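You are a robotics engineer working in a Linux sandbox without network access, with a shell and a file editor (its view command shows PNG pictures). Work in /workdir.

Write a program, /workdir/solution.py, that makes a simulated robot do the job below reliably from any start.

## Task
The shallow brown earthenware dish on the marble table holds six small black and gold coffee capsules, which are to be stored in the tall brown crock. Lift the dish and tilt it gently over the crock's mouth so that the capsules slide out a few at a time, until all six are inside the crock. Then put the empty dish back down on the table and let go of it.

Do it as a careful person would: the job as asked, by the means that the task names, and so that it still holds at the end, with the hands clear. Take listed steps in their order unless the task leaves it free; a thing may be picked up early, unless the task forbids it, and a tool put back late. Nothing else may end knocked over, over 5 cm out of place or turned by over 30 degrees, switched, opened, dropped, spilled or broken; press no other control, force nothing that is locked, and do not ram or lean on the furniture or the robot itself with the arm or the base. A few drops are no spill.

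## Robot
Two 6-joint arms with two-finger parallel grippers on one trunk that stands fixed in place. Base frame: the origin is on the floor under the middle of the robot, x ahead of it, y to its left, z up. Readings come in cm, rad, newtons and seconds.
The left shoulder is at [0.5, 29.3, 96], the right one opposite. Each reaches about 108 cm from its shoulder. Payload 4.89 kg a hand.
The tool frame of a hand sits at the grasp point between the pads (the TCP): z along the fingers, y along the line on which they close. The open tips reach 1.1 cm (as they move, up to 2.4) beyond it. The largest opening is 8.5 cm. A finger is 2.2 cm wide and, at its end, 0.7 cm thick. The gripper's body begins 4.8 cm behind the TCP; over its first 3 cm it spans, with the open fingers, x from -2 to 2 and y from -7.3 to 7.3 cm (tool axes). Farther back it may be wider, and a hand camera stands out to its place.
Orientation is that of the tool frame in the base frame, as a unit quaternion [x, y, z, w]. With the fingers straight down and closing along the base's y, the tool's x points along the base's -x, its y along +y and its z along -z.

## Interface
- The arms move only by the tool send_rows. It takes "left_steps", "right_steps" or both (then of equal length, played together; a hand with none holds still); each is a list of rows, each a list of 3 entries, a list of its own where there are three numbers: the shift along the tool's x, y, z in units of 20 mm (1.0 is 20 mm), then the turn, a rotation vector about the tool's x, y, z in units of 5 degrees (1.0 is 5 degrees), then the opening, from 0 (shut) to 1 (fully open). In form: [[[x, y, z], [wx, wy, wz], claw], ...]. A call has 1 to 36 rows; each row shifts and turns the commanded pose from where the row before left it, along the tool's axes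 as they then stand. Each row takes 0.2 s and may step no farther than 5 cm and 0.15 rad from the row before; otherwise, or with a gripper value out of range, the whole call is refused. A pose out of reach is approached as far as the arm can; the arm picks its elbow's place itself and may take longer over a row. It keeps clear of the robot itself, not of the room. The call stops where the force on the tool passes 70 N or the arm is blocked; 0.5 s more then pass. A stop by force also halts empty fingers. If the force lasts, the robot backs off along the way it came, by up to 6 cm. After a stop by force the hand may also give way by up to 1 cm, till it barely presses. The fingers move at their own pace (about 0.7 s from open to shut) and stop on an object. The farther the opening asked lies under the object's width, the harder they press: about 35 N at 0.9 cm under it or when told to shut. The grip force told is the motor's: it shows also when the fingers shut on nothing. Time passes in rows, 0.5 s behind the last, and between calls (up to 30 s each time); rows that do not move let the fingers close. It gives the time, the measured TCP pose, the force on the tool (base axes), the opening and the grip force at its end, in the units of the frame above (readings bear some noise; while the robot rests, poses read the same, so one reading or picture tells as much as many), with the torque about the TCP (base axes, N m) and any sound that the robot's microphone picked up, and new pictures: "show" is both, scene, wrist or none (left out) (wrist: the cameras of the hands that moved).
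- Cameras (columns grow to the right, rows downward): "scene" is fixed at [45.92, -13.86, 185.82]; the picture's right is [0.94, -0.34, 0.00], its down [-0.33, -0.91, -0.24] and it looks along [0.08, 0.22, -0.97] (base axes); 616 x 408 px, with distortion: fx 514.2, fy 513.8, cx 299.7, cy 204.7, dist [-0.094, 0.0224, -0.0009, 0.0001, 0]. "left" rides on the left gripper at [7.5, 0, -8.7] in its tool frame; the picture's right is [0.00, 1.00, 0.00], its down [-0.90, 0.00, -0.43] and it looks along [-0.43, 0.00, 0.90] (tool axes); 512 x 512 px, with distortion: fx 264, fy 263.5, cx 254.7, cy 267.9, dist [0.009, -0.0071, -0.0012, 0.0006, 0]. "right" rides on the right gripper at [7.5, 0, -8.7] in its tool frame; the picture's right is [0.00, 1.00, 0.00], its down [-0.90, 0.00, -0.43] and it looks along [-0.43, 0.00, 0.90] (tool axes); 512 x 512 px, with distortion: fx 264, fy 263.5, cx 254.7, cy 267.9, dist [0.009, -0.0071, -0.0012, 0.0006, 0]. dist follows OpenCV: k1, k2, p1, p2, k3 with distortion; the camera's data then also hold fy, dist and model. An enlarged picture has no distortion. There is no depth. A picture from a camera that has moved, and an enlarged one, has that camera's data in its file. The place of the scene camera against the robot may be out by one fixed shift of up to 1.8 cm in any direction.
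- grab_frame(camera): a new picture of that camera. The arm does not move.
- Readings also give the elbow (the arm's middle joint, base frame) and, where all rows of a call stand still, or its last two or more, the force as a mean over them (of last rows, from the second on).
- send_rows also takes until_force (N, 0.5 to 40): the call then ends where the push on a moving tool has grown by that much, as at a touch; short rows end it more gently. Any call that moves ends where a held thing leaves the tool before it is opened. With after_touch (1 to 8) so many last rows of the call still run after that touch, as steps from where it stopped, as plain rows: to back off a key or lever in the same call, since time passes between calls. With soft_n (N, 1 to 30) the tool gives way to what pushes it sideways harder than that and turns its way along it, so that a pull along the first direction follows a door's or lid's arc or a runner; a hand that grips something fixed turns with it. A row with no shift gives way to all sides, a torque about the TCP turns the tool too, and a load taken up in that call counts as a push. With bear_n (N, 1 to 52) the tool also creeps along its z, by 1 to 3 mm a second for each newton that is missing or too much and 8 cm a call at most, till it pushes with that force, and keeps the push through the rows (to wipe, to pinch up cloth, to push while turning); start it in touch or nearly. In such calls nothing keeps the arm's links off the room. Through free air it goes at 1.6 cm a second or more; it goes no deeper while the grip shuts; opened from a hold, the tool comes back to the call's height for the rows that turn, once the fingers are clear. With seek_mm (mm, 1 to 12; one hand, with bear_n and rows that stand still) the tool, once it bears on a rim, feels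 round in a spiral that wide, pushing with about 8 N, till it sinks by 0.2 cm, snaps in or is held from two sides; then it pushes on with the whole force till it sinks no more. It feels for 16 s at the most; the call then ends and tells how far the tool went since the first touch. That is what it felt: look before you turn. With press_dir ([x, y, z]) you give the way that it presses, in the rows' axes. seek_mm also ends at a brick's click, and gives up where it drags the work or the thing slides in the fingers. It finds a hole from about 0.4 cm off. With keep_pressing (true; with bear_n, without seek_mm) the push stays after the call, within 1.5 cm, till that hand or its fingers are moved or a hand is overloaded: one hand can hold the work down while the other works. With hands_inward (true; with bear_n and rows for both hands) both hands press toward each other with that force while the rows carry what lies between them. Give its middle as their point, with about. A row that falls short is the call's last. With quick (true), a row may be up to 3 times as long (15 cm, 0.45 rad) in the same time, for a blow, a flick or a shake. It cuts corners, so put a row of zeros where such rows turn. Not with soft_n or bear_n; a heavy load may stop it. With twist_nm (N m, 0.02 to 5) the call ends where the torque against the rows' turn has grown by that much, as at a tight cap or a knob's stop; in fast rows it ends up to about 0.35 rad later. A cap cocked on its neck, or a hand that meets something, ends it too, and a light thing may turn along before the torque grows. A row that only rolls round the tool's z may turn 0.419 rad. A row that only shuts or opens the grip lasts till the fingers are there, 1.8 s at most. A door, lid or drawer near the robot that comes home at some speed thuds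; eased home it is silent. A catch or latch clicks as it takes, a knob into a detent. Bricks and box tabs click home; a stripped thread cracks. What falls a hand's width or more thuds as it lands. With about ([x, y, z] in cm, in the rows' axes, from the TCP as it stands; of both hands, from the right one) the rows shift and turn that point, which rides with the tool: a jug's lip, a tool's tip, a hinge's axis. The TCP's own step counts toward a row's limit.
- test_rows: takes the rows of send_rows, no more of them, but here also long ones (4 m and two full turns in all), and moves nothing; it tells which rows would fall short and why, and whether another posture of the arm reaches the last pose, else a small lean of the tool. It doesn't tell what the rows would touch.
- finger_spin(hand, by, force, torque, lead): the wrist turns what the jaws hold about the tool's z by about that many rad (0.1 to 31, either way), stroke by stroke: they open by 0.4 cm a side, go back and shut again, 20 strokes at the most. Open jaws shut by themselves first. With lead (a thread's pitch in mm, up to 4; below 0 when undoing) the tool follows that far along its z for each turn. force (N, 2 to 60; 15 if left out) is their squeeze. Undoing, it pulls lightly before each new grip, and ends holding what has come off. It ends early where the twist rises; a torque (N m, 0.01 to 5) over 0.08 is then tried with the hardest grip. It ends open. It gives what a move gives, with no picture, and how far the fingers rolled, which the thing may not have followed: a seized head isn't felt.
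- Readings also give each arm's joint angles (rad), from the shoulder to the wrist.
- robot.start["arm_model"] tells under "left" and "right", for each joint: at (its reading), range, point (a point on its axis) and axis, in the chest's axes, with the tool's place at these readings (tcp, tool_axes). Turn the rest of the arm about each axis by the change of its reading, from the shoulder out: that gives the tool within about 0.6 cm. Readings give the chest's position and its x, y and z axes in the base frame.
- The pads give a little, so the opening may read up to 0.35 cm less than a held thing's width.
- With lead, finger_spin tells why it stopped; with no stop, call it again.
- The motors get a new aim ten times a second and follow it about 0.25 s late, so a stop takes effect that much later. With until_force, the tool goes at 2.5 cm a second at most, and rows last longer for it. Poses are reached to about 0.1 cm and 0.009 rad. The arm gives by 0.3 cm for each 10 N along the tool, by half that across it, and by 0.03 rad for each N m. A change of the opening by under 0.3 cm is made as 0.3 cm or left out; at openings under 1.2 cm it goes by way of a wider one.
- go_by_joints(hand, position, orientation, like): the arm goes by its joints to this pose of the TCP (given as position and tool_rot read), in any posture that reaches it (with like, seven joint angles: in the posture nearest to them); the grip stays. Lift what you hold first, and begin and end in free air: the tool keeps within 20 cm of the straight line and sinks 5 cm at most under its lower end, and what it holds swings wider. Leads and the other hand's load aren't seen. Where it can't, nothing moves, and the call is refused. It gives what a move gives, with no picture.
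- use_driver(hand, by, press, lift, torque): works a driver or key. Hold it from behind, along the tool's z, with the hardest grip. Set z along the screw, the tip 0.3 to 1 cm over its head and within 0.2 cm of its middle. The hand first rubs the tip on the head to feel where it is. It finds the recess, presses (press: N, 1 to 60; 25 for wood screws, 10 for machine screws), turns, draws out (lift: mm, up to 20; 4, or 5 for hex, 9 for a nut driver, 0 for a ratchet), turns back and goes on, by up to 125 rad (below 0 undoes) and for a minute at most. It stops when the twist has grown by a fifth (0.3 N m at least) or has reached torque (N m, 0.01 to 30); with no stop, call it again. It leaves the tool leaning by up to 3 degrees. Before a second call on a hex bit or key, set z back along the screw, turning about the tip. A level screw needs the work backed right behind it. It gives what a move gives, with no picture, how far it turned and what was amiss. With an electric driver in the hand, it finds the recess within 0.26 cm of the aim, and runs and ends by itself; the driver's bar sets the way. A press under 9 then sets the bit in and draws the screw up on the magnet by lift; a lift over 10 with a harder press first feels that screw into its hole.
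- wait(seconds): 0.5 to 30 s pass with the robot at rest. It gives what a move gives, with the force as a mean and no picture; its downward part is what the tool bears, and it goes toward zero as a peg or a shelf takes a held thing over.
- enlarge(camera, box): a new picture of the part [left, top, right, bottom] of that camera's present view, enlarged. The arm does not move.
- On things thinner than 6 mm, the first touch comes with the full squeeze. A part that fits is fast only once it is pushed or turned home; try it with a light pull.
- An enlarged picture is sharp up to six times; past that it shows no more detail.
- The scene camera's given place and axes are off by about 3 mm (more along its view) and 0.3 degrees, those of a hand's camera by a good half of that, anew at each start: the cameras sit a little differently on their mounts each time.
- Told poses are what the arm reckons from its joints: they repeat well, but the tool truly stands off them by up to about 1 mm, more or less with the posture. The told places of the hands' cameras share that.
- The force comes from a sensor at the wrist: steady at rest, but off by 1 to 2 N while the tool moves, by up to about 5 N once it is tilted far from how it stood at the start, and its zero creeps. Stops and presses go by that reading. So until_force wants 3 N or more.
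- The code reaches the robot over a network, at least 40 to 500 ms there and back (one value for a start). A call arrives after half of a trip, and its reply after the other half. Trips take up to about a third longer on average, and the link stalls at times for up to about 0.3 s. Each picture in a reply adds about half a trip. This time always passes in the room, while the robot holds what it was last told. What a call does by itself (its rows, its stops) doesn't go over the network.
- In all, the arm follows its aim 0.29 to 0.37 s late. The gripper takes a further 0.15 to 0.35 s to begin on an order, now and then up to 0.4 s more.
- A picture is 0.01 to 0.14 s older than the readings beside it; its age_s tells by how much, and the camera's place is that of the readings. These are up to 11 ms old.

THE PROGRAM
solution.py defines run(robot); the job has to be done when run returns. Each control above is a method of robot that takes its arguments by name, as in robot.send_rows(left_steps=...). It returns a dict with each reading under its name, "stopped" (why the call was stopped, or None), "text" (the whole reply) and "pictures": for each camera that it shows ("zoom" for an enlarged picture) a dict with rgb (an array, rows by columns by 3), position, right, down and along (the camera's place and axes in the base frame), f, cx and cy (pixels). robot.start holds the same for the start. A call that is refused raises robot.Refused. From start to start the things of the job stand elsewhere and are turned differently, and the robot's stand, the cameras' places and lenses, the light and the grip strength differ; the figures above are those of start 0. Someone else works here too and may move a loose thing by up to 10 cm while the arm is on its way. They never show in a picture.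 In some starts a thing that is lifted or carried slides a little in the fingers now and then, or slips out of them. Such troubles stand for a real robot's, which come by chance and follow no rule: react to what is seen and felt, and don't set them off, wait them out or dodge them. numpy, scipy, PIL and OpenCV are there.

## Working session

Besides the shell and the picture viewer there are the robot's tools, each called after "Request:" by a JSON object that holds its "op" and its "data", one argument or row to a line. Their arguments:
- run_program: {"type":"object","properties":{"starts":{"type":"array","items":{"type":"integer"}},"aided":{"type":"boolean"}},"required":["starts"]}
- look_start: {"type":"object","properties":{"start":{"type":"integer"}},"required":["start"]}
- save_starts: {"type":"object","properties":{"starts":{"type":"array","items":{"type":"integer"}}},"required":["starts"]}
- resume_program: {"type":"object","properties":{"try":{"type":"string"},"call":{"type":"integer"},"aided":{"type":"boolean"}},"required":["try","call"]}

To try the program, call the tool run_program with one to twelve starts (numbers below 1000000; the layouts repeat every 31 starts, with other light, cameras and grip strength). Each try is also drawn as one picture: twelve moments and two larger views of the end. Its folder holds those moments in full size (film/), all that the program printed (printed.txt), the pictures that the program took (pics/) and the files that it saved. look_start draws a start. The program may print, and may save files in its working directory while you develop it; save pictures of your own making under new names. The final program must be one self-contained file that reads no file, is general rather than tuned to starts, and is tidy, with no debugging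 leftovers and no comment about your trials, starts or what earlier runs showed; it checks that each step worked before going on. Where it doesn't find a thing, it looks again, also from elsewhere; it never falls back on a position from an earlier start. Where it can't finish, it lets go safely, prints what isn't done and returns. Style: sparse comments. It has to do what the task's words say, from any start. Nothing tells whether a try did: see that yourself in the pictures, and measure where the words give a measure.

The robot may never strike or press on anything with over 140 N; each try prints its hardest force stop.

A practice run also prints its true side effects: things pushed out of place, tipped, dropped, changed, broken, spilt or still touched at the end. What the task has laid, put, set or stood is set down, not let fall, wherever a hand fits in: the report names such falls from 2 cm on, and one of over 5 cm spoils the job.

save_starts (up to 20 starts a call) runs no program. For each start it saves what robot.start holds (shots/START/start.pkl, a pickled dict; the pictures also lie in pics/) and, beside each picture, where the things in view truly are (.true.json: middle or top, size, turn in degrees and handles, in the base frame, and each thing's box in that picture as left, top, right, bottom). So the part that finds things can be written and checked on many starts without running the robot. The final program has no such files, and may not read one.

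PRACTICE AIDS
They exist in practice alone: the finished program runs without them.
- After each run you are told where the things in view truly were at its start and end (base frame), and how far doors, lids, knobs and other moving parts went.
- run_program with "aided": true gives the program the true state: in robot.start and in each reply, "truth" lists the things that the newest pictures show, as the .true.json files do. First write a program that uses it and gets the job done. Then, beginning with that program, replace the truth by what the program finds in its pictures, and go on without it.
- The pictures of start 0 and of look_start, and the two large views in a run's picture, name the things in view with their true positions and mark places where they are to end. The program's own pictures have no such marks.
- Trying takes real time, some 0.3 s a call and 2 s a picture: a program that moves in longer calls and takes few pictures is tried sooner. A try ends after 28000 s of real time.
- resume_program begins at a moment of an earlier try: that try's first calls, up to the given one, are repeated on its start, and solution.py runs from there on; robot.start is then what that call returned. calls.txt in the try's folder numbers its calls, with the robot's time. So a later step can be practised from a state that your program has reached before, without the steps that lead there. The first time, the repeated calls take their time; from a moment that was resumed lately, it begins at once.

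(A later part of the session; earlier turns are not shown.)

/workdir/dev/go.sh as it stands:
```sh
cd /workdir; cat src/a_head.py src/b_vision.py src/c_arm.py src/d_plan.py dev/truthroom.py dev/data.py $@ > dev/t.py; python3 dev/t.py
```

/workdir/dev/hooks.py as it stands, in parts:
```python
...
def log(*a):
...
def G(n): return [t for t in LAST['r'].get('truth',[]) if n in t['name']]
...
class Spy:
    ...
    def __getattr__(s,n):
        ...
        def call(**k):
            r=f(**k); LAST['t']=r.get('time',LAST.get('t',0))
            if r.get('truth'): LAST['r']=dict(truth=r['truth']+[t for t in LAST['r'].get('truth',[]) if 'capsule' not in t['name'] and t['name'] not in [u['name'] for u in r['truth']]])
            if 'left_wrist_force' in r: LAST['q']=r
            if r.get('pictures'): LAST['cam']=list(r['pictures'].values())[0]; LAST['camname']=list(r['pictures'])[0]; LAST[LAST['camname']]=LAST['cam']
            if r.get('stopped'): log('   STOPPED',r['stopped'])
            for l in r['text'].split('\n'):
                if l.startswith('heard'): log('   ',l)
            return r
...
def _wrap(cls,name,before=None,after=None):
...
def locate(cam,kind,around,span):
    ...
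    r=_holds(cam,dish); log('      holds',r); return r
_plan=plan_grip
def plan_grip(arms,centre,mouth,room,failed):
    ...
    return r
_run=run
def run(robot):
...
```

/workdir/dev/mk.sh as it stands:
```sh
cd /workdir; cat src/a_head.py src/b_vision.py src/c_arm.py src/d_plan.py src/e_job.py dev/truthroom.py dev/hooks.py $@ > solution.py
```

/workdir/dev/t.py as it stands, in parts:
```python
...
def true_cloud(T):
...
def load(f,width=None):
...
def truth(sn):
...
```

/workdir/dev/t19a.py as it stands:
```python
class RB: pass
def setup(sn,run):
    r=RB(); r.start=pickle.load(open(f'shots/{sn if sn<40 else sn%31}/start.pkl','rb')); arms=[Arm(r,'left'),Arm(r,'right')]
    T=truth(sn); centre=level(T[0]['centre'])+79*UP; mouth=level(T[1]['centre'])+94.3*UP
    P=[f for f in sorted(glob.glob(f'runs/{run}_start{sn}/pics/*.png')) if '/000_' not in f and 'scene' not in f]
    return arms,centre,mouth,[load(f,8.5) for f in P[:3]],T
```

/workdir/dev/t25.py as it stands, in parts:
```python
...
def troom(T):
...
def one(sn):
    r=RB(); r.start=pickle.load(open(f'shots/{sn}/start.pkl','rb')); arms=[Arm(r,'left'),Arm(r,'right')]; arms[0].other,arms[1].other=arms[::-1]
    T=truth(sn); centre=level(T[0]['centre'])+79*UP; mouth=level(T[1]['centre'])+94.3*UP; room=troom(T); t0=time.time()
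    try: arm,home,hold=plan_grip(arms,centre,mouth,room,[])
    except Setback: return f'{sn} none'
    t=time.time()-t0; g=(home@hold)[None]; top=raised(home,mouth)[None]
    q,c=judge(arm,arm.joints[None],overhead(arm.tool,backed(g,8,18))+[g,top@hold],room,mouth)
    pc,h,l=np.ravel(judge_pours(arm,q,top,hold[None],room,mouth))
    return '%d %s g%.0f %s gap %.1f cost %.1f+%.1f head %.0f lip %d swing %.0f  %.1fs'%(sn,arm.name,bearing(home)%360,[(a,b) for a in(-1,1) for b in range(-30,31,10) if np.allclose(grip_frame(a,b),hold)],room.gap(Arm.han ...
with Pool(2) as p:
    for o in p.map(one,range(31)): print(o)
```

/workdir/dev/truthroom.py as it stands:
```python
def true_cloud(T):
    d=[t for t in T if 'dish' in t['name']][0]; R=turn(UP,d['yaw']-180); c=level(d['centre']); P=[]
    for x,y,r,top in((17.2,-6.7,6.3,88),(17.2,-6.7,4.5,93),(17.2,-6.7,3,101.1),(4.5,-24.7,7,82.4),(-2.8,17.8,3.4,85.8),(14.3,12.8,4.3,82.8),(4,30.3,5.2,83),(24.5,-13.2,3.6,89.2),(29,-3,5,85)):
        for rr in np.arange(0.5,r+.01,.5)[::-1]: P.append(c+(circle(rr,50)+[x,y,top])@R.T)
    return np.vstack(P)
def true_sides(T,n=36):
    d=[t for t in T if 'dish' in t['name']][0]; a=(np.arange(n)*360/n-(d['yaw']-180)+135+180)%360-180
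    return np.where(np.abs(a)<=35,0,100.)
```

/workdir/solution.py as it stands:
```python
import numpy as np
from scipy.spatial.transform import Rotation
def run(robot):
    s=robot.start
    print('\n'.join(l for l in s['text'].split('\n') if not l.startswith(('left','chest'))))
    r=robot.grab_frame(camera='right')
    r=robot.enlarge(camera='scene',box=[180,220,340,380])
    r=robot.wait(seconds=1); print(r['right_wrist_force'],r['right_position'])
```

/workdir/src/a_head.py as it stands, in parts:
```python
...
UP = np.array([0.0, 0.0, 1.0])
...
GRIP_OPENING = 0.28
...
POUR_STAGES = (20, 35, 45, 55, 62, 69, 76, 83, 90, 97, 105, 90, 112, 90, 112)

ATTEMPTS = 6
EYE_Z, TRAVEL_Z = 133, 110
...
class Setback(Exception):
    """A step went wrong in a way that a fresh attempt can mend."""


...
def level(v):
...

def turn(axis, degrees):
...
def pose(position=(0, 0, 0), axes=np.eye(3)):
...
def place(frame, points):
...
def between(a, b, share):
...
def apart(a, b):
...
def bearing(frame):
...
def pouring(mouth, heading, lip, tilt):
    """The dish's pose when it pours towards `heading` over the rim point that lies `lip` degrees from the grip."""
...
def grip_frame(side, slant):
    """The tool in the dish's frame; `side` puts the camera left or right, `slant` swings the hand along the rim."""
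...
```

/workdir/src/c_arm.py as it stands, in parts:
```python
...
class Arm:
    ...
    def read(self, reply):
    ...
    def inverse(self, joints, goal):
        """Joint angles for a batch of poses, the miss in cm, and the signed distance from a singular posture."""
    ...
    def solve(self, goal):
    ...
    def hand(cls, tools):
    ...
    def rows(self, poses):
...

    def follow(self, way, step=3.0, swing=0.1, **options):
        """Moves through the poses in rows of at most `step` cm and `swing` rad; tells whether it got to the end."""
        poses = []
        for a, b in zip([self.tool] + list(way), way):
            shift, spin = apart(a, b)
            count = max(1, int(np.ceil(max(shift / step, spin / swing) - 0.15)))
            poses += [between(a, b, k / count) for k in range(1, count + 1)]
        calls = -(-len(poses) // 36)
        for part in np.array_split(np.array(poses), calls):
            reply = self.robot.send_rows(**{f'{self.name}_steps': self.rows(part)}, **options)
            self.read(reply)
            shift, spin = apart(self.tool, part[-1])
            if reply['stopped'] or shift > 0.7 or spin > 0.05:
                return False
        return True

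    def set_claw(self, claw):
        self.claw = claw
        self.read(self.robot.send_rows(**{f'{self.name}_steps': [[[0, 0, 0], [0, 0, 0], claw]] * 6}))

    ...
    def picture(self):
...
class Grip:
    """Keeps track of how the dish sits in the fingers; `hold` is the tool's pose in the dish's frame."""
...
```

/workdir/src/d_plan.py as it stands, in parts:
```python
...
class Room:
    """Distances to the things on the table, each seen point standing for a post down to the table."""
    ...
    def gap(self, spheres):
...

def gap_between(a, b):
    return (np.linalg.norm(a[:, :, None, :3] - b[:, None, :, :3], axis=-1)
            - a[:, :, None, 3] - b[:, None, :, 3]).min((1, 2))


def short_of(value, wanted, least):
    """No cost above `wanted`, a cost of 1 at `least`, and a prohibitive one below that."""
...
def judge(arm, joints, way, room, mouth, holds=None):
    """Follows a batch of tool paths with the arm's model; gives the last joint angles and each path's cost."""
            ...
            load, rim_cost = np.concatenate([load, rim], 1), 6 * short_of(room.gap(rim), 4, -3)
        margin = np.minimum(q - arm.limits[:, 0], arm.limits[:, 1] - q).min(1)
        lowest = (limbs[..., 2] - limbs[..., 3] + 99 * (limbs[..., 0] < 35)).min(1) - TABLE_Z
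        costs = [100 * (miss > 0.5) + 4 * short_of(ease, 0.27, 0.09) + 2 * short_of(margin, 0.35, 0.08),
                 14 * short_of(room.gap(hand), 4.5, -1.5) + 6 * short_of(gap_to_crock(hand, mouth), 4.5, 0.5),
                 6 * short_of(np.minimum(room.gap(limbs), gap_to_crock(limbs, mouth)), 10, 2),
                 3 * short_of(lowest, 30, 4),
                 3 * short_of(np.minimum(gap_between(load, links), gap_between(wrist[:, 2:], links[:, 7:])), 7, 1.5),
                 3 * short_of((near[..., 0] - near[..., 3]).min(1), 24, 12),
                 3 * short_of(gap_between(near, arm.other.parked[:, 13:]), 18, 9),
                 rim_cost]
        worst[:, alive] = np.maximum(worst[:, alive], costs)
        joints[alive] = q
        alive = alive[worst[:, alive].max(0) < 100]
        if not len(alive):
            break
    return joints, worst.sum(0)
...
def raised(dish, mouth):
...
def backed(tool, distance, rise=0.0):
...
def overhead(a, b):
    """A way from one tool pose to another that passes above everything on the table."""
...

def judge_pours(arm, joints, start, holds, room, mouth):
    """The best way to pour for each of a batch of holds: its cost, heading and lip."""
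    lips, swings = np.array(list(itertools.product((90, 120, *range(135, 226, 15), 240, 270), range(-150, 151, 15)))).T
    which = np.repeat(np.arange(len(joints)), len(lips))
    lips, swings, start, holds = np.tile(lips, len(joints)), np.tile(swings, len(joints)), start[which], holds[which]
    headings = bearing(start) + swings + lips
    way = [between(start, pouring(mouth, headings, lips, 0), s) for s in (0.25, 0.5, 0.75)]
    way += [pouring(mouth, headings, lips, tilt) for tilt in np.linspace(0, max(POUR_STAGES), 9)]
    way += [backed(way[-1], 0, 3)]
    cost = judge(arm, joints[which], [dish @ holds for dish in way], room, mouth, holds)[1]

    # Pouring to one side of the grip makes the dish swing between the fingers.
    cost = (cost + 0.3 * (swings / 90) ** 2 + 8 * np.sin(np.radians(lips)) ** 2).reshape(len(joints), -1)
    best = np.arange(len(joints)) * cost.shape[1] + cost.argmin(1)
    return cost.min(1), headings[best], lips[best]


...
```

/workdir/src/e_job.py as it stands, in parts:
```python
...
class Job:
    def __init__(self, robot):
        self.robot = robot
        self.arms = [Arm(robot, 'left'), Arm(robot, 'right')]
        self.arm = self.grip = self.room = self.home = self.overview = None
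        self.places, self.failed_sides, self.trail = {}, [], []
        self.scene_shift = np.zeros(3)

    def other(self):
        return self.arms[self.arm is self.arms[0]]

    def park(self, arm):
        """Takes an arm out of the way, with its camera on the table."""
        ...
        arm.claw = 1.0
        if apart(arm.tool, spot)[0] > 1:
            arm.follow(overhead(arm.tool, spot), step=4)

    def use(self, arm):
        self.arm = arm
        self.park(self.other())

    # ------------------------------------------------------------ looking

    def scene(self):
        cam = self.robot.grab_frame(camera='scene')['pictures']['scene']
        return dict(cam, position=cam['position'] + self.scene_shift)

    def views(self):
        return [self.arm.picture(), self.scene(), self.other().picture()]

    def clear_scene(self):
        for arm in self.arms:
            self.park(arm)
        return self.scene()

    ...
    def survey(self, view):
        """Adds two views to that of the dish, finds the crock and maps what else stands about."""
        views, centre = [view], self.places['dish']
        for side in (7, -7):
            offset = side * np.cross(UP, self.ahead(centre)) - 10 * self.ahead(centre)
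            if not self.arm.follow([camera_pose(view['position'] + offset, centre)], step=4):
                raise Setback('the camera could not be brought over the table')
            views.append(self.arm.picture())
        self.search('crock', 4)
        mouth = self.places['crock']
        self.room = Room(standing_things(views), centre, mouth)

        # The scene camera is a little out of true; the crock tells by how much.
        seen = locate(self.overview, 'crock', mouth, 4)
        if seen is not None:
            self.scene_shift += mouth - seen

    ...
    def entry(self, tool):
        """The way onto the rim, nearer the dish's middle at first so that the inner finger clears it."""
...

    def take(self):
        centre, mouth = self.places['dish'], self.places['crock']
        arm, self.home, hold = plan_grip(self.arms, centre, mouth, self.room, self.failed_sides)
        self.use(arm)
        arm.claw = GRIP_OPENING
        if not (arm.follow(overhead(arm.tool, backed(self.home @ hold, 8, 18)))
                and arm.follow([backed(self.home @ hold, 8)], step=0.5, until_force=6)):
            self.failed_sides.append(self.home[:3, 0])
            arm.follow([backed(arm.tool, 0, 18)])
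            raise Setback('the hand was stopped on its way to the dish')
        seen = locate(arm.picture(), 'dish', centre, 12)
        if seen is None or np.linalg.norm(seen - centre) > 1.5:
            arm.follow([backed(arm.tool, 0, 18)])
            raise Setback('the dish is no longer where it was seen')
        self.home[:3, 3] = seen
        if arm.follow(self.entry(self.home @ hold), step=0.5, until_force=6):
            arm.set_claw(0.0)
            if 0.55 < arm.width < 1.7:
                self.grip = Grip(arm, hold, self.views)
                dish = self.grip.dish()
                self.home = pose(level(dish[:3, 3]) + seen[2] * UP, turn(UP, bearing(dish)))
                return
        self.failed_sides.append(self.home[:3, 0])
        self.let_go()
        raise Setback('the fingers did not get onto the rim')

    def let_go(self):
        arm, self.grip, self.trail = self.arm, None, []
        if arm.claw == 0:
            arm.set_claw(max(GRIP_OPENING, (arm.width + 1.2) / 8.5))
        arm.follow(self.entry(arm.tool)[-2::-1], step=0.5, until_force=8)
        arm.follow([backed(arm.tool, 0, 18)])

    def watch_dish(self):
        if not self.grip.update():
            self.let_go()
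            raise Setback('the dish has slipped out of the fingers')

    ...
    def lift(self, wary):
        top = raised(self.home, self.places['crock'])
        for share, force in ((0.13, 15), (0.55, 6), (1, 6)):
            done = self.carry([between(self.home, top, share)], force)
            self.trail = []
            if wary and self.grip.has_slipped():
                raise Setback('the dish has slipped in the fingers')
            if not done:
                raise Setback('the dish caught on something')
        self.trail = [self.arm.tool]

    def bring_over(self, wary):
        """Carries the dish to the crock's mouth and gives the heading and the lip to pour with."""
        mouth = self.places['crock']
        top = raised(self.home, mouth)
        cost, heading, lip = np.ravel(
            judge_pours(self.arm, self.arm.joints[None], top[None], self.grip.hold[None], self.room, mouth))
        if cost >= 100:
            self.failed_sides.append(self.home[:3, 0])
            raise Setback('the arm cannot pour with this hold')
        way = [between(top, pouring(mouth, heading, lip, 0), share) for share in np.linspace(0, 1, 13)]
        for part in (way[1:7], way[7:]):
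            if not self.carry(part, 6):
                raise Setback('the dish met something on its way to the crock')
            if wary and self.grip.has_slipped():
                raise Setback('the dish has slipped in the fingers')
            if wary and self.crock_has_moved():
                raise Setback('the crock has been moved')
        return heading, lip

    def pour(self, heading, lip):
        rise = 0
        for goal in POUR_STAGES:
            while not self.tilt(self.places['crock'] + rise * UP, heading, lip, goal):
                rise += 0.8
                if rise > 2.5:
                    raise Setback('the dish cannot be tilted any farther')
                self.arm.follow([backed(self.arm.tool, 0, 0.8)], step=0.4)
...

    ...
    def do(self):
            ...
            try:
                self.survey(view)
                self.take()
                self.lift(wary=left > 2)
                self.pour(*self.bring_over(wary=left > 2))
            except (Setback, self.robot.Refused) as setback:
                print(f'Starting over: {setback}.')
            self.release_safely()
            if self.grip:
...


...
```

```bash
cd /workdir; python3 - <<'EOF'
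def sub(f,a,b):
    s=open(f).read(); assert s.count(a)==1,(f,a,s.count(a)); open(f,'w').write(s.replace(a,b))
f='src/a_head.py'
sub(f,'''    """A step went wrong in a way that a fresh attempt can mend."""
''','''    """A step went wrong in a way that a fresh attempt can mend; `blame` counts against the side that was gripped."""

    def __init__(self, reason, blame=0):
        super().__init__(reason)
        self.blame = blame
''')
sub(f,"ATTEMPTS = 6","ATTEMPTS = 9")
f='src/c_arm.py'
sub(f,"""    def follow(self, way,""","""    def can_follow(self, way):
        return 'fall short' not in self.robot.test_rows(**{f'{self.name}_steps': self.rows(way)})['text']

    def follow(self, way,""")
f='src/d_plan.py'
s=open(f).read(); i=s.index('def judge_pours')
s=s[:i]+'''def grip_way(dish, hold, mouth):
    """The tool's way down to the rim and up again with the dish."""
    grip = dish @ hold
    return [backed(grip, 8, 18), backed(grip, 8), backed(grip, 3), grip, backed(grip, 0, 8), raised(dish, mouth) @ hold]


def pour_way(start, hold, mouth, heading, lip):
    """The tool's way from the raised dish to the steepest tilt, with some room to rise from there."""
    way = [between(start, pouring(mouth, heading, lip, 0), share) for share in (0.25, 0.5, 0.75)]
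    way += [pouring(mouth, heading, lip, tilt) for tilt in np.linspace(0, max(POUR_STAGES), 9)]
    return [dish @ hold for dish in way + [backed(way[-1], 0, 3)]]


def plan_pours(arm, joints, starts, holds, room, mouth):
    """For each of a batch of holds the ways to pour, best first, as rows of cost, heading and lip."""
    lips, swings = np.array(list(itertools.product((90, 120, *range(135, 226, 15), 240, 270), range(-150, 151, 15)))).T
    which = np.repeat(np.arange(len(joints)), len(lips))
    lips, swings = np.tile(lips, len(joints)), np.tile(swings, len(joints))
    headings = bearing(starts[which]) + swings + lips
    way = pour_way(starts[which], holds[which], mouth, headings, lips)
    cost = judge(arm, joints[which], way, room, mouth, holds[which])[1]

    # Pouring to one side of the grip makes the dish swing between the fingers.
    cost += 0.3 * (swings / 90) ** 2 + 8 * np.sin(np.radians(lips)) ** 2
    pours = np.column_stack([cost, headings, lips]).reshape(len(joints), -1, 3)
    return [rows[np.argsort(rows[:, 0])][:(rows[:, 0] < 100).sum()] for rows in pours]


def plan_grips(arms, centre, mouth, room, blamed):
    """The ways to do the whole job, best first: the arm, the dish's frame, the hold and the tool's way."""
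    options = np.array(list(itertools.product(range(0, 360, 5), (-1, 1), range(-20, 21, 10))))
    dishes = pose(centre, turn(UP, options[:, 0]))
    holds = np.array([grip_frame(side, slant) for _, side, slant in options])
    dislike = 0.8 * (options[:, 2] / 20) ** 2 + sum(blame * (dishes[:, :3, 0] @ side > 0.98) for side, blame in blamed)
    free = room.gap(Arm.hand(dishes @ holds)) > -1.5
    dishes, holds, dislike, found = dishes[free], holds[free], dislike[free], []
    for arm in arms if free.any() else []:
        way, tops = grip_way(dishes, holds, mouth), raised(dishes, mouth)
        joints, cost = judge(arm, np.tile(arm.joints, (len(holds), 1)), overhead(arm.tool, way[0])[:-1], room, mouth)
        joints, more = judge(arm, joints, way, room, mouth)
        cost = 100 * (cost >= 100) + more + dislike
        few = [i for i in np.argsort(cost)[:72:2] if cost[i] < 100]
        for i, pours in zip(few, plan_pours(arm, joints[few], tops[few], holds[few], room, mouth) if few else []):
            if len(pours):
                whole_way = [tools[i] for tools in way] + pour_way(tops[i], holds[i], mouth, *pours[0, 1:])
                found.append((cost[i] + pours[0, 0], arm, dishes[i], holds[i], whole_way))
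    return [plan[1:] for plan in sorted(found, key=lambda plan: plan[0])]
'''
open(f,'w').write(s)
f='src/e_job.py'
sub(f,"""        self.arms = [Arm(robot, 'left'), Arm(robot, 'right')]
""","""        self.arms = [Arm(robot, 'left'), Arm(robot, 'right')]
        self.arms[1].other, self.arms[0].other = self.arms
""")
sub(f,"self.places, self.failed_sides, self.trail","self.places, self.blamed, self.trail")
s=open(f).read(); i=s.index('    def other(self)'); j=s.index('    # ------------------------------------------------------------ looking')
s=s[:i]+'''    def use(self, arm):
        self.arm = arm
        arm.other.park()

'''+s[j:]
s=s.replace("self.other().picture()","self.arm.other.picture()").replace("self.park(arm)","arm.park()")
i=s.index('    def take(self)'); j=s.index('    def let_go(self)')
s=s[:i]+'''    def choose_grip(self):
        plans = plan_grips(self.arms, self.places['dish'], self.places['crock'], self.room, self.blamed)
        for arm, self.home, hold, way in plans:
            self.use(arm)
            if arm.can_follow(overhead(arm.tool, way[0]) + way[1:]):
                return hold
        raise Setback('no grip was found from which an arm can pour')

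    def take(self, hold):
        arm, centre = self.arm, self.places['dish']
        arm.claw = GRIP_OPENING
        if not (arm.follow(overhead(arm.tool, backed(self.home @ hold, 8, 18)))
                and arm.follow([backed(self.home @ hold, 8)], step=0.5, until_force=6)):
            arm.follow([backed(arm.tool, 0, 18)])
            raise Setback('the hand was stopped on its way to the dish', 3)
        seen = locate(arm.picture(), 'dish', centre, 12)
        if seen is None or np.linalg.norm(seen - centre) > 1.5:
            arm.follow([backed(arm.tool, 0, 18)])
            raise Setback('the dish is not seen where it was', 1)
        self.home[:3, 3] = seen

        # The outer fingertip ends so low that it may touch what the dish stands on.
        arm.follow(self.entry(self.home @ hold), step=0.5, until_force=6)
        if apart(arm.tool, self.home @ hold)[0] < 0.5:
            arm.set_claw(0.0)
            if 0.55 < arm.width < 1.7:
                self.grip = Grip(arm, hold, self.views)
                dish = self.grip.dish()
                self.home = pose(level(dish[:3, 3]) + seen[2] * UP, turn(UP, bearing(dish)))
                return
        self.let_go()
        raise Setback('the fingers did not get onto the rim', 3)

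'''+s[j:]
i=s.index("        mouth = self.places['crock']\n        top = raised(self.home, mouth)"); j=s.index("        way = [between(top, pouring(mouth, heading, lip, 0), share)")
s=s[:i]+'''        mouth, hold = self.places['crock'], self.grip.hold
        top = raised(self.home, mouth)
        for _, heading, lip in plan_pours(self.arm, self.arm.joints[None], top[None], hold[None], self.room, mouth)[0][:20]:
            if self.arm.can_follow(pour_way(top, hold, mouth, heading, lip)):
                break
        else:
            raise Setback('the arm cannot pour with this hold', 3)
'''+s[j:]
s=s.replace("raise Setback('the dish met something on its way to the crock')","raise Setback('the dish was stopped on its way to the crock', 3)")
s=s.replace("raise Setback('the dish has slipped in the fingers')","raise Setback('the dish has slipped in the fingers', 0.5)")
s=s.replace("raise Setback('the dish has slipped out of the fingers')","raise Setback('the dish has slipped out of the fingers', 1)")
s=s.replace("raise Setback('the dish caught on something')","raise Setback('the dish caught on something', 1)")
s=s.replace("raise Setback('the dish cannot be tilted any farther')","raise Setback('the dish cannot be tilted any farther', 3)")
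s=s.replace("""                self.take()
                self.lift(wary=left > 2)
                self.pour(*self.bring_over(wary=left > 2))
            except (Setback, self.robot.Refused) as setback:
                print(f'Starting over: {setback}.')
""","""                self.take(self.choose_grip())
                self.lift(wary=left > 3)
                self.pour(*self.bring_over(wary=left > 3))
            except (Setback, self.robot.Refused) as setback:
                print(f'Starting over: {setback}.')
                if getattr(setback, 'blame', 0):
                    self.blamed.append((self.home[:3, 0], setback.blame))
""")
open(f,'w').write(s)
sub('src/c_arm.py',"""    def set_claw(self, claw):""","""    def park(self):
        \"\"\"Takes the arm out of the way, with its camera on the table.\"\"\"
        self.claw = 1.0
        if apart(self.tool, self.park_pose)[0] > 1:
            self.follow(overhead(self.tool, self.park_pose), step=4)

    def set_claw(self, claw):""")
# hooks
s=open('dev/hooks.py').read(); i=s.index('_plan=plan_grip'); j=s.index('_run=run')
s=s[:i]+'''def _chosen(job,hold):
    arm,home,room=job.arm,job.home,job.room; s='plan %s g%.0f'%(arm.name,bearing(home)%360)
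    s+=' '+str([(a,b) for a in(-1,1) for b in range(-20,21,10) if np.allclose(grip_frame(a,b),hold)])
    if G('dish'):
        tr=Room.__new__(Room); pts=true_cloud(G('dish')); tops=np.zeros(Room.SHAPE[:2]); c=np.round(pts-Room.ORIGIN).astype(int); np.maximum.at(tops,(c[:,0],c[:,1]),c[:,2])
        tr.field=ndimage.distance_transform_edt(~((np.arange(56)<=tops[...,None])&(tops[...,None]>0)))
        h=np.hstack([place(home@hold,Arm.HAND[:,:3]),Arm.HAND[:,3:]])
        s+=' gap %.1f/%.1f'%(room.gap(h),tr.gap(h))
    log(s)
_wrap(Job,'choose_grip',after=_chosen)
_wrap(Job,'pour',before=lambda s,h,l:log('pour %.0f %.0f'%(h%360,l)))
'''+s[j:]
s=s.replace("if l.startswith('heard'): log('   ',l)","if l.startswith('heard') or 'short' in l: log('   ',n,l)")
open('dev/hooks.py','w').write(s)
s=open('dev/t25.py').read(); i=s.index("    try: arm,home,hold"); j=s.index('with Pool')
s=s[:i]+'''    for a in arms:
        a.joints=a.solve(a.park_pose)[0][0]; a.tool=a.park_pose
    P=plan_grips(arms,centre,mouth,room,[])
    if not P: return f'{sn} none'
    arm,home,hold,way=P[0]; t=time.time()-t0; g=(home@hold)[None]; top=raised(home,mouth)[None]
    q,c=judge(arm,arm.joints[None],overhead(arm.tool,backed(g,8,18))[:-1],room,mouth); q,c=judge(arm,q,grip_way(home[None],hold[None],mouth),room,mouth)
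    pc,h,l=plan_pours(arm,q,top,hold[None],room,mouth)[0][0]
    return '%d %s g%.0f %s gap %.1f cost %.1f+%.1f head %.0f lip %d swing %.0f  %.1fs n%d'%(sn,arm.name,bearing(home)%360,[(a,b) for a in(-1,1) for b in range(-30,31,10) if np.allclose(grip_frame(a,b),hold)],room.gap(Arm.hand(g))[0],c[0],pc,h%360,l,h-l-bearing(home),t,len(P))
'''+s[j:]
open('dev/t25.py','w').write(s)
EOF
grep -n "failed_sides\|self.other()" src/*.py; sh dev/go.sh dev/t19a.py dev/t25.py
```

```text
0 right g235 [(-1, 10)] gap 3.3 cost 1.5+3.2 head 130 lip 195 swing 60  2.0s n17
1 left g250 [(1, 10)] gap 2.6 cost 5.7+0.8 head 115 lip 195 swing 30  2.1s n19
2 left g250 [(1, 20)] gap 3.8 cost 8.3+1.0 head 100 lip 180 swing 30  1.3s n10
3 left g260 [(1, 20)] gap 3.2 cost 3.3+2.5 head 140 lip 180 swing 60  2.1s n21
4 right g250 [(-1, -10)] gap 3.6 cost 1.5+2.3 head 160 lip 210 swing 60  2.6s n20
5 right g255 [(-1, 10)] gap 0.8 cost 5.8+2.7 head 135 lip 180 swing 60  1.6s n12
6 right g255 [(-1, 10)] gap 0.9 cost 5.8+1.4 head 120 lip 195 swing 30  1.7s n13
7 right g235 [(-1, 10)] gap 3.5 cost 1.4+3.2 head 130 lip 195 swing 60  2.0s n16
8 right g230 [(-1, 20)] gap 2.6 cost 2.2+2.0 head 140 lip 195 swing 75  1.9s n16
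9 left g245 [(1, 10)] gap 2.9 cost 4.7+1.6 head 110 lip 195 swing 30  1.7s n15
10 left g250 [(1, 10)] gap 2.6 cost 5.6+0.8 head 115 lip 195 swing 30  2.0s n19
11 right g240 [(-1, 20)] gap 1.0 cost 5.3+2.1 head 135 lip 195 swing 60  1.6s n12
12 right g230 [(-1, 20)] gap 2.7 cost 1.9+1.9 head 140 lip 195 swing 75  1.8s n13
13 right g235 [(-1, 20)] gap 0.0 cost 9.2+11.8 head 115 lip 270 swing -30  1.5s n4
14 right g230 [(-1, 20)] gap 2.5 cost 2.3+1.8 head 125 lip 195 swing 60  1.8s n13
15 right g235 [(-1, 10)] gap 3.4 cost 1.4+3.2 head 130 lip 195 swing 60  2.2s n17
16 left g245 [(1, 10)] gap 3.0 cost 4.0+1.8 head 110 lip 180 swing 45  1.5s n14
17 left g250 [(1, 10)] gap 2.6 cost 6.1+0.9 head 115 lip 195 swing 30  1.9s n19
18 left g245 [(1, 10)] gap 3.0 cost 4.5+1.7 head 110 lip 195 swing 30  1.5s n12
19 right g230 [(-1, 20)] gap 2.9 cost 1.8+1.9 head 140 lip 195 swing 75  1.7s n13
20 right g255 [(-1, 0)] gap 1.9 cost 3.5+3.9 head 165 lip 210 swing 60  1.6s n13
21 right g235 [(-1, 10)] gap 3.4 cost 1.3+2.2 head 130 lip 180 swing 75  2.1s n16
22 right g255 [(-1, 10)] gap 0.8 cost 7.0+3.5 head 135 lip 180 swing 60  1.4s n11
23 left g220 [(-1, 10)] gap 7.0 cost 4.5+0.0 head 55 lip 180 swing 15  2.8s n26
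24 right g245 [(1, -10)] gap 9.7 cost 1.2+1.8 head 305 lip 165 swing -105  3.8s n36
25 right g235 [(-1, 10)] gap 3.2 cost 1.3+1.3 head 115 lip 180 swing 60  2.1s n16
26 right g230 [(-1, 20)] gap 2.7 cost 1.9+1.9 head 125 lip 195 swing 60  1.7s n13
27 right g230 [(-1, 20)] gap 2.8 cost 2.0+2.8 head 140 lip 195 swing 75  1.7s n14
28 left g235 [(-1, 0)] gap 5.0 cost 3.3+0.0 head 55 lip 180 swing 0  2.9s n29
29 right g240 [(1, -10)] gap 11.4 cost 1.5+1.7 head 300 lip 180 swing -120  3.8s n36
30 right g240 [(1, -10)] gap 11.4 cost 1.5+1.7 head 300 lip 180 swing -120  3.7s n36
```

```bash
cd /workdir; cat > dev/t33.py <<'EOF'
exec(open('dev/t25.py').read().split('def one')[0])
sn=12
r=RB(); r.start=pickle.load(open(f'shots/{sn}/start.pkl','rb')); arms=[Arm(r,'left'),Arm(r,'right')]; arms[0].other,arms[1].other=arms[::-1]
T=truth(sn); centre=level(T[0]['centre'])+79*UP; mouth=level(T[1]['centre'])+94.3*UP; room=troom(T)
for a,g,side in((arms[1],200,1),(arms[0],225,-1)):
    print(a.name,a.limits.T,a.joints)
    q=a.solve(a.park_pose)[0]; print('park',q)
    G=pose(centre,turn(UP,g))@grip_frame(side,0)
    for t in overhead(a.park_pose,backed(G,8,18)):
        q,m,e=a.inverse(q,t[None]); print(q,m,e,t[:3,3])
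    q=a.joints[None]
    for t in overhead(a.tool,backed(G,8,18)):
        q,m,e=a.inverse(q,t[None])
    print('from start',q,m,e)
for sn in range(0,31,3):
    s=pickle.load(open(f'shots/{sn}/start.pkl','rb')); print(s['left_position'],s['right_position'],s['left_tool_rot'])
EOF
sh dev/go.sh dev/t19a.py dev/t33.py
```

```text
right [[-2.97 -1.66  0.03 -1.15 -2.97 -3.05]
 [ 2.97  1.95  2.86  4.76  2.97  3.05]] [ 0.04 -0.1   1.42  1.31  1.57  0.04]
park [[-1.24 -0.41  1.22  0.52  1.11 -2.06]]
[[-0.89 -0.53  1.57  1.    1.06 -1.89]] [0.] [0.32] [ 39.21 -42.84 131.08]
[[-0.56 -0.54  1.85  1.52  1.1  -1.72]] [0.] [0.36] [ 44.73 -37.37 123.8 ]
[[-0.29 -0.43  2.03  2.    1.2  -1.66]] [0.] [0.42] [ 50.25 -31.91 116.52]
[[-0.08 -0.22  2.11  2.41  1.31 -1.7 ]] [0.] [0.47] [ 55.76 -26.45 110.  ]
[[ 0.06  0.06  2.12  2.79  1.4  -1.8 ]] [0.] [0.47] [ 61.28 -20.99 101.97]
from start [[ 0.06  0.06  2.12  2.79  1.4  -1.8 ]] [0.] [0.47]
left [[-2.97 -1.66  0.03 -1.15 -2.97 -3.05]
 [ 2.97  1.95  2.86  4.76  2.97  3.05]] [ 0.49 -0.1   1.35  1.25  1.57  0.49]
park [[-1.24 -0.41  1.22  0.52  1.11 -2.06]]
[[-0.44 -0.56  1.64  1.33  1.2  -1.15]] [0.] [0.32] [ 39.89  33.37 131.08]
[[ 0.26 -0.3   1.73  1.82  1.61 -0.52]] [0.] [0.48] [ 46.09  18.45 123.8 ]
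[[ 0.59  0.11  1.53  1.93  1.88 -0.22]] [0.] [0.44] [ 52.28   3.52 116.52]
[[ 0.77  0.57  1.04  1.75  2.06 -0.04]] [0.] [0.34] [ 58.48 -11.4  110.  ]
[[0.87 1.24 0.04 1.22 2.2  0.1 ]] [3.65] [0.02] [ 64.67 -26.33 101.97]
from start [[0.87 1.13 0.27 1.34 2.19 0.11]] [4.46] [0.11]
[36.05, 14.37, 127.09] [42.84, -20.32, 126.57] [0.001, 1.0, 0.0, 0.0]
[45.17, 33.19, 124.57] [37.29, -10.66, 126.41] [0.0, 1.0, 0.0, 0.0]
[38.71, 2.62, 127.18] [36.39, -30.37, 131.16] [0.0, 1.0, 0.0, 0.0]
[35.77, 15.02, 132.54] [36.5, -13.11, 129.28] [0.0, 1.0, 0.0, 0.0]
[37.53, 9.88, 126.59] [49.11, -26.98, 124.08] [0.0, 1.0, 0.0, 0.0]
[35.13, 16.46, 129.01] [45.05, -14.83, 123.26] [0.0, 1.0, 0.0, 0.0]
[44.22, 17.28, 125.42] [36.56, -13.05, 129.95] [0.001, 1.0, -0.003, -0.001]
[37.13, 11.28, 124.99] [46.61, -31.13, 123.87] [0.0, 1.0, 0.0, 0.0]
[51.17, 22.79, 120.55] [34.35, -18.01, 129.94] [-0.001, 1.0, 0.0, 0.0]
[49.15, 27.0, 124.68] [51.27, -22.67, 120.59] [-0.002, 1.0, 0.0, 0.001]
[35.62, 15.41, 131.76] [35.83, -15.0, 132.66] [0.0, 1.0, 0.0, 0.0]
```

```bash
cd /workdir; python3 - <<'EOF'
def sub(f,a,b):
    s=open(f).read(); assert s.count(a)==1,(f,a,s.count(a)); open(f,'w').write(s.replace(a,b))
f='src/d_plan.py'
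sub(f,"3 * short_of((near[..., 0] - near[..., 3]).min(1), 24, 12),","3 * short_of(gap_to_trunk(near), 15, 5),")
sub(f,"def gap_between(a, b):",'''def gap_to_trunk(spheres):
    """The trunk is a board that bears the arms and a post in its middle."""
    x, y, z, radius = np.moveaxis(spheres, -1, 0)
    board, post = np.hypot(np.maximum(x - 16, 0), np.maximum(z - 96, 0)), np.hypot(np.maximum(x - 4, 0), y) - 4
    return (np.minimum(board, post) - radius).min(-1)


def gap_between(a, b):''')
EOF
sh dev/go.sh dev/t19a.py dev/t25.py
```

```text
0 right g215 [(1, 0)] gap 7.1 cost 1.4+3.0 head 305 lip 180 swing -90  4.5s n40
1 left g235 [(-1, 0)] gap 4.9 cost 3.0+0.0 head 70 lip 180 swing 15  5.8s n48
2 right g240 [(-1, 0)] gap 4.0 cost 1.1+4.0 head 120 lip 180 swing 60  4.5s n45
3 left g230 [(-1, 10)] gap 4.6 cost 1.0+0.0 head 65 lip 180 swing 15  7.2s n58
4 right g200 [(1, 0)] gap 11.5 cost 1.5+0.7 head 305 lip 180 swing -75  4.5s n36
5 right g205 [(1, 0)] gap 10.2 cost 1.5+2.4 head 295 lip 180 swing -90  4.8s n40
6 right g220 [(1, 0)] gap 5.8 cost 1.2+0.5 head 280 lip 180 swing -120  5.0s n39
7 right g215 [(1, 0)] gap 7.2 cost 1.4+3.0 head 305 lip 180 swing -90  4.4s n39
8 right g220 [(1, 0)] gap 5.7 cost 1.3+1.1 head 295 lip 180 swing -105  4.5s n38
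9 left g220 [(-1, 10)] gap 6.9 cost 3.0+0.2 head 70 lip 180 swing 30  5.6s n54
10 left g235 [(-1, 0)] gap 5.0 cost 3.0+0.0 head 70 lip 180 swing 15  5.7s n50
11 right g215 [(1, 0)] gap 7.0 cost 1.4+1.3 head 290 lip 180 swing -105  5.1s n40
12 right g215 [(1, 0)] gap 7.0 cost 1.4+0.7 head 290 lip 180 swing -105  5.0s n38
13 right g205 [(1, 0)] gap -0.4 cost 11.1+7.6 head 280 lip 120 swing -45  2.9s n21
14 right g225 [(1, 0)] gap 4.3 cost 1.2+0.7 head 285 lip 180 swing -120  4.9s n38
15 right g255 [(-1, -20)] gap 4.0 cost 1.7+1.9 head 165 lip 195 swing 75  4.8s n40
16 left g235 [(-1, 0)] gap 5.2 cost 2.7+0.5 head 85 lip 180 swing 30  5.8s n53
17 left g235 [(-1, 0)] gap 4.7 cost 3.2+0.0 head 70 lip 180 swing 15  5.5s n50
18 left g220 [(-1, 10)] gap 7.1 cost 2.9+0.2 head 70 lip 180 swing 30  5.7s n52
19 right g220 [(1, 0)] gap 5.8 cost 1.3+0.8 head 295 lip 180 swing -105  5.0s n38
20 right g235 [(-1, 0)] gap 5.0 cost 1.2+3.5 head 130 lip 180 swing 75  5.1s n42
21 right g225 [(1, 0)] gap 4.6 cost 1.2+0.5 head 300 lip 180 swing -105  4.8s n37
22 right g230 [(-1, 0)] gap 5.9 cost 1.2+3.5 head 125 lip 180 swing 75  4.9s n43
23 left g220 [(-1, 10)] gap 7.0 cost 4.5+0.0 head 55 lip 180 swing 15  5.4s n48
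24 right g245 [(1, -10)] gap 9.7 cost 1.2+1.8 head 305 lip 165 swing -105  4.0s n36
25 right g225 [(1, 0)] gap 4.4 cost 1.0+0.4 head 300 lip 180 swing -105  5.1s n36
26 right g215 [(1, 0)] gap 7.0 cost 1.3+0.4 head 290 lip 180 swing -105  4.9s n38
27 right g235 [(-1, 0)] gap 5.0 cost 1.2+3.5 head 130 lip 180 swing 75  4.5s n41
28 left g235 [(-1, 0)] gap 5.0 cost 3.3+0.0 head 55 lip 180 swing 0  5.6s n50
29 right g240 [(1, -10)] gap 11.4 cost 1.5+1.7 head 300 lip 180 swing -120  3.8s n36
30 right g240 [(1, -10)] gap 11.4 cost 1.5+1.7 head 300 lip 180 swing -120  3.7s n36
```

```bash
cd /workdir; sh dev/mk.sh; python3 -c "import solution"
```

```text
(no output)
```

Request:
{"op": "run_program", "data": {
  "starts": [49,41,62,64,46,53,106],
  "aided": true
}}

```text
start 49: the program ran to its end; ended at 191 s after 128 calls; force stops 0; side effects: none; picture: runs/024_start49/film.png
truly, at the start (base frame, cm): earthenware dish middle [66.9, -6.8, 76.9], turned 180.0 degrees; salting crock middle [45.8, 7.9, 84.3], turned -180.0 degrees; coffee capsule middle [71.9, -9.3, 76.5], turned 101.0 degrees; coffee capsule middle [68.5, -11.8, 76.5], turned 129.0 degrees; coffee capsule middle [72.5, -5.2, 76.5], turned 177.0 degrees; coffee capsule middle [62.9, -6.8, 76.5], turned 180.0 degrees; coffee capsule middle [66.9, -2.8, 76.5], turned 180.0 degrees; coffee capsule middle [66.9, -6.8, 76.5], turned 180.0 degrees
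truly, at the end (base frame, cm): earthenware dish middle [67.1, -7.5, 76.9], turned 176.0 degrees; salting crock middle [45.8, 7.9, 84.3], turned -180.0 degrees; coffee capsule middle [43.1, 5.2, 76.3], turned 55.0 degrees; coffee capsule middle [50.6, 8.0, 76.3], turned 127.0 degrees; coffee capsule middle [46.4, 11.0, 76.3], turned -4.0 degrees; coffee capsule middle [43.3, 12.6, 76.8], turned 149.0 degrees; coffee capsule middle [49.3, 10.6, 76.3], turned -122.0 degrees; coffee capsule middle [42.5, 9.3, 76.4], turned -140.0 degrees
Done: the capsules are poured into the crock and the empty dish is back on the table.

start 41: the program ran to its end; ended at 324 s after 186 calls; force stops 0; side effects: none; picture: runs/024_start41/film.png
truly, at the start (base frame, cm): earthenware dish middle [75.0, 0.0, 76.9], turned 180.0 degrees; salting crock middle [54.0, 14.8, 84.3], turned 180.0 degrees; coffee capsule middle [80.0, -2.5, 76.5], turned 101.0 degrees; coffee capsule middle [76.6, -5.0, 76.5], turned 129.0 degrees; coffee capsule middle [80.6, 1.6, 76.5], turned 177.0 degrees; coffee capsule middle [71.0, 0.0, 76.5], turned 180.0 degrees; coffee capsule middle [75.0, 4.0, 76.5], turned 180.0 degrees; coffee capsule middle [75.0, 0.0, 76.5], turned 180.0 degrees
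truly, at the end (base frame, cm): earthenware dish middle [72.6, 0.9, 76.9], turned -166.0 degrees; salting crock middle [54.0, 14.8, 84.3], turned 180.0 degrees; coffee capsule middle [53.6, 13.5, 76.3], turned 9.0 degrees; coffee capsule middle [49.6, 14.0, 76.2], turned 162.0 degrees; coffee capsule middle [57.2, 17.1, 76.4], turned 65.0 degrees; coffee capsule middle [53.9, 19.0, 76.3], turned -84.0 degrees; coffee capsule middle [56.4, 11.2, 76.3], turned -163.0 degrees; coffee capsule middle [58.2, 13.8, 76.7], turned -15.0 degrees
Starting over: the dish has slipped in the fingers.
Done: the capsules are poured into the crock and the empty dish is back on the table.

start 62: the program ran to its end; ended at 217 s after 126 calls; force stops 0; side effects: none; picture: runs/024_start62/film.png
truly, at the start (base frame, cm): earthenware dish middle [78.1, -6.8, 76.9], turned 180.0 degrees; salting crock middle [57.0, 7.9, 84.3], turned 180.0 degrees; coffee capsule middle [83.1, -9.3, 76.5], turned 101.0 degrees; coffee capsule middle [79.7, -11.8, 76.5], turned 129.0 degrees; coffee capsule middle [83.7, -5.2, 76.5], turned 177.0 degrees; coffee capsule middle [74.1, -6.8, 76.5], turned 180.0 degrees; coffee capsule middle [78.1, -2.8, 76.5], turned 180.0 degrees; coffee capsule middle [78.1, -6.8, 76.5], turned 180.0 degrees
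truly, at the end (base frame, cm): earthenware dish middle [78.1, -6.9, 76.9], turned -180.0 degrees; salting crock middle [57.0, 7.9, 84.3], turned 180.0 degrees; coffee capsule middle [60.2, 9.6, 76.4], turned 76.0 degrees; coffee capsule middle [53.5, 5.3, 76.3], turned -67.0 degrees; coffee capsule middle [57.8, 11.1, 76.3], turned -24.0 degrees; coffee capsule middle [53.8, 8.5, 76.2], turned 8.0 degrees
Done: the capsules are poured into the crock and the empty dish is back on the table.

start 64: the program ran to its end; ended at 210 s after 139 calls; force stops 0; side effects: none; picture: runs/024_start64/film.png
truly, at the start (base frame, cm): earthenware dish middle [67.0, -11.8, 76.9], turned 180.0 degrees; salting crock middle [45.9, 2.9, 84.3], turned 180.0 degrees; coffee capsule middle [72.0, -14.3, 76.5], turned 101.0 degrees; coffee capsule middle [68.6, -16.8, 76.5], turned 129.0 degrees; coffee capsule middle [72.6, -10.2, 76.5], turned 177.0 degrees; coffee capsule middle [63.0, -11.8, 76.5], turned 180.0 degrees; coffee capsule middle [67.0, -7.8, 76.5], turned 180.0 degrees; coffee capsule middle [67.0, -11.8, 76.5], turned 180.0 degrees
truly, at the end (base frame, cm): earthenware dish middle [66.7, -12.0, 76.9], turned -179.0 degrees; salting crock middle [45.9, 2.9, 84.3], turned 180.0 degrees; coffee capsule middle [44.0, 6.5, 76.3], turned 132.0 degrees; coffee capsule middle [43.6, -1.4, 76.2], turned -94.0 degrees; coffee capsule middle [48.3, -1.7, 76.3], turned -84.0 degrees; coffee capsule middle [49.3, 5.9, 76.4], turned 42.0 degrees; coffee capsule middle [46.2, 3.1, 76.3], turned 129.0 degrees; coffee capsule middle [51.3, 3.1, 77.2], turned -45.0 degrees
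Done: the capsules are poured into the crock and the empty dish is back on the table.

start 46: the program ran to its end; ended at 176 s after 126 calls; force stops 0; side effects: none; picture: runs/024_start46/film.png
truly, at the start (base frame, cm): earthenware dish middle [78.0, -6.8, 76.9], turned 180.0 degrees; salting crock middle [56.9, 7.9, 84.3], turned -180.0 degrees; coffee capsule middle [83.0, -9.3, 76.5], turned 101.0 degrees; coffee capsule middle [79.6, -11.8, 76.5], turned 129.0 degrees; coffee capsule middle [83.6, -5.2, 76.5], turned 177.0 degrees; coffee capsule middle [74.0, -6.8, 76.5], turned 180.0 degrees; coffee capsule middle [78.0, -2.8, 76.5], turned 180.0 degrees; coffee capsule middle [78.0, -6.8, 76.5], turned 180.0 degrees
truly, at the end (base frame, cm): earthenware dish middle [77.9, -7.0, 76.9], turned -179.0 degrees; salting crock middle [56.9, 7.9, 84.3], turned -180.0 degrees; coffee capsule middle [59.9, 11.1, 76.3], turned 136.0 degrees; coffee capsule middle [60.4, 4.6, 76.3], turned 57.0 degrees; coffee capsule middle [57.0, 6.6, 76.3], turned -107.0 degrees; coffee capsule middle [53.9, 4.4, 76.2], turned -50.0 degrees; coffee capsule middle [54.3, 11.4, 76.3], turned -113.0 degrees; coffee capsule middle [56.8, 3.7, 76.2], turned 46.0 degrees
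Done: the capsules are poured into the crock and the empty dish is back on the table.

start 53: the program ran to its end; ended at 192 s after 135 calls; force stops 0; side effects: none; picture: runs/024_start53/film.png
truly, at the start (base frame, cm): earthenware dish middle [68.6, -11.8, 76.9], turned 180.0 degrees; salting crock middle [47.5, 2.9, 84.3], turned 180.0 degrees; coffee capsule middle [73.6, -14.3, 76.5], turned 101.0 degrees; coffee capsule middle [70.2, -16.8, 76.5], turned 129.0 degrees; coffee capsule middle [74.2, -10.2, 76.5], turned 177.0 degrees; coffee capsule middle [64.6, -11.8, 76.5], turned 180.0 degrees; coffee capsule middle [68.6, -7.8, 76.5], turned 180.0 degrees; coffee capsule middle [68.6, -11.8, 76.5], turned 180.0 degrees
truly, at the end (base frame, cm): earthenware dish middle [68.6, -11.7, 76.9], turned 180.0 degrees; salting crock middle [47.5, 2.9, 84.3], turned 180.0 degrees; coffee capsule middle [51.5, 4.3, 76.3], turned -83.0 degrees; coffee capsule middle [43.6, 1.4, 76.2], turned 76.0 degrees; coffee capsule middle [45.8, 6.8, 76.3], turned -75.0 degrees; coffee capsule middle [50.9, 6.8, 76.3], turned -152.0 degrees; coffee capsule middle [44.0, 4.5, 76.3], turned -146.0 degrees
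Done: the capsules are poured into the crock and the empty dish is back on the table.

start 106: the program ran to its end; ended at 194 s after 127 calls; force stops 0; side effects: none; picture: runs/024_start106/film.png
truly, at the start (base frame, cm): earthenware dish middle [76.8, 6.8, 76.9], turned 0.0 degrees; salting crock middle [97.9, -7.9, 84.3], turned 0.0 degrees; coffee capsule middle [71.8, 9.3, 76.5], turned -79.0 degrees; coffee capsule middle [75.2, 11.8, 76.5], turned -51.0 degrees; coffee capsule middle [71.2, 5.2, 76.5], turned -3.0 degrees; coffee capsule middle [80.8, 6.8, 76.5], turned 0.0 degrees; coffee capsule middle [76.8, 2.8, 76.5], turned 0.0 degrees; coffee capsule middle [76.8, 6.8, 76.5], turned 0.0 degrees; ribbed glass middle [52.3, 20.0, 81.7], turned 0.0 degrees
truly, at the end (base frame, cm): earthenware dish middle [76.1, 7.2, 76.9], turned 4.0 degrees; salting crock middle [97.9, -7.9, 84.3], turned 0.0 degrees; coffee capsule middle [102.1, -6.3, 76.2], turned 153.0 degrees; coffee capsule middle [102.3, -9.9, 76.2], turned 94.0 degrees; coffee capsule middle [97.8, -7.9, 76.3], turned -176.0 degrees; coffee capsule middle [94.8, -11.0, 76.3], turned 179.0 degrees; coffee capsule middle [93.3, -7.8, 76.4], turned -123.0 degrees; coffee capsule middle [99.9, -4.2, 76.3], turned -62.0 degrees; water carafe middle [59.6, 13.5, 87.6], turned 0.0 degrees
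Done: the capsules are poured into the crock and the empty dish is back on the table.
```

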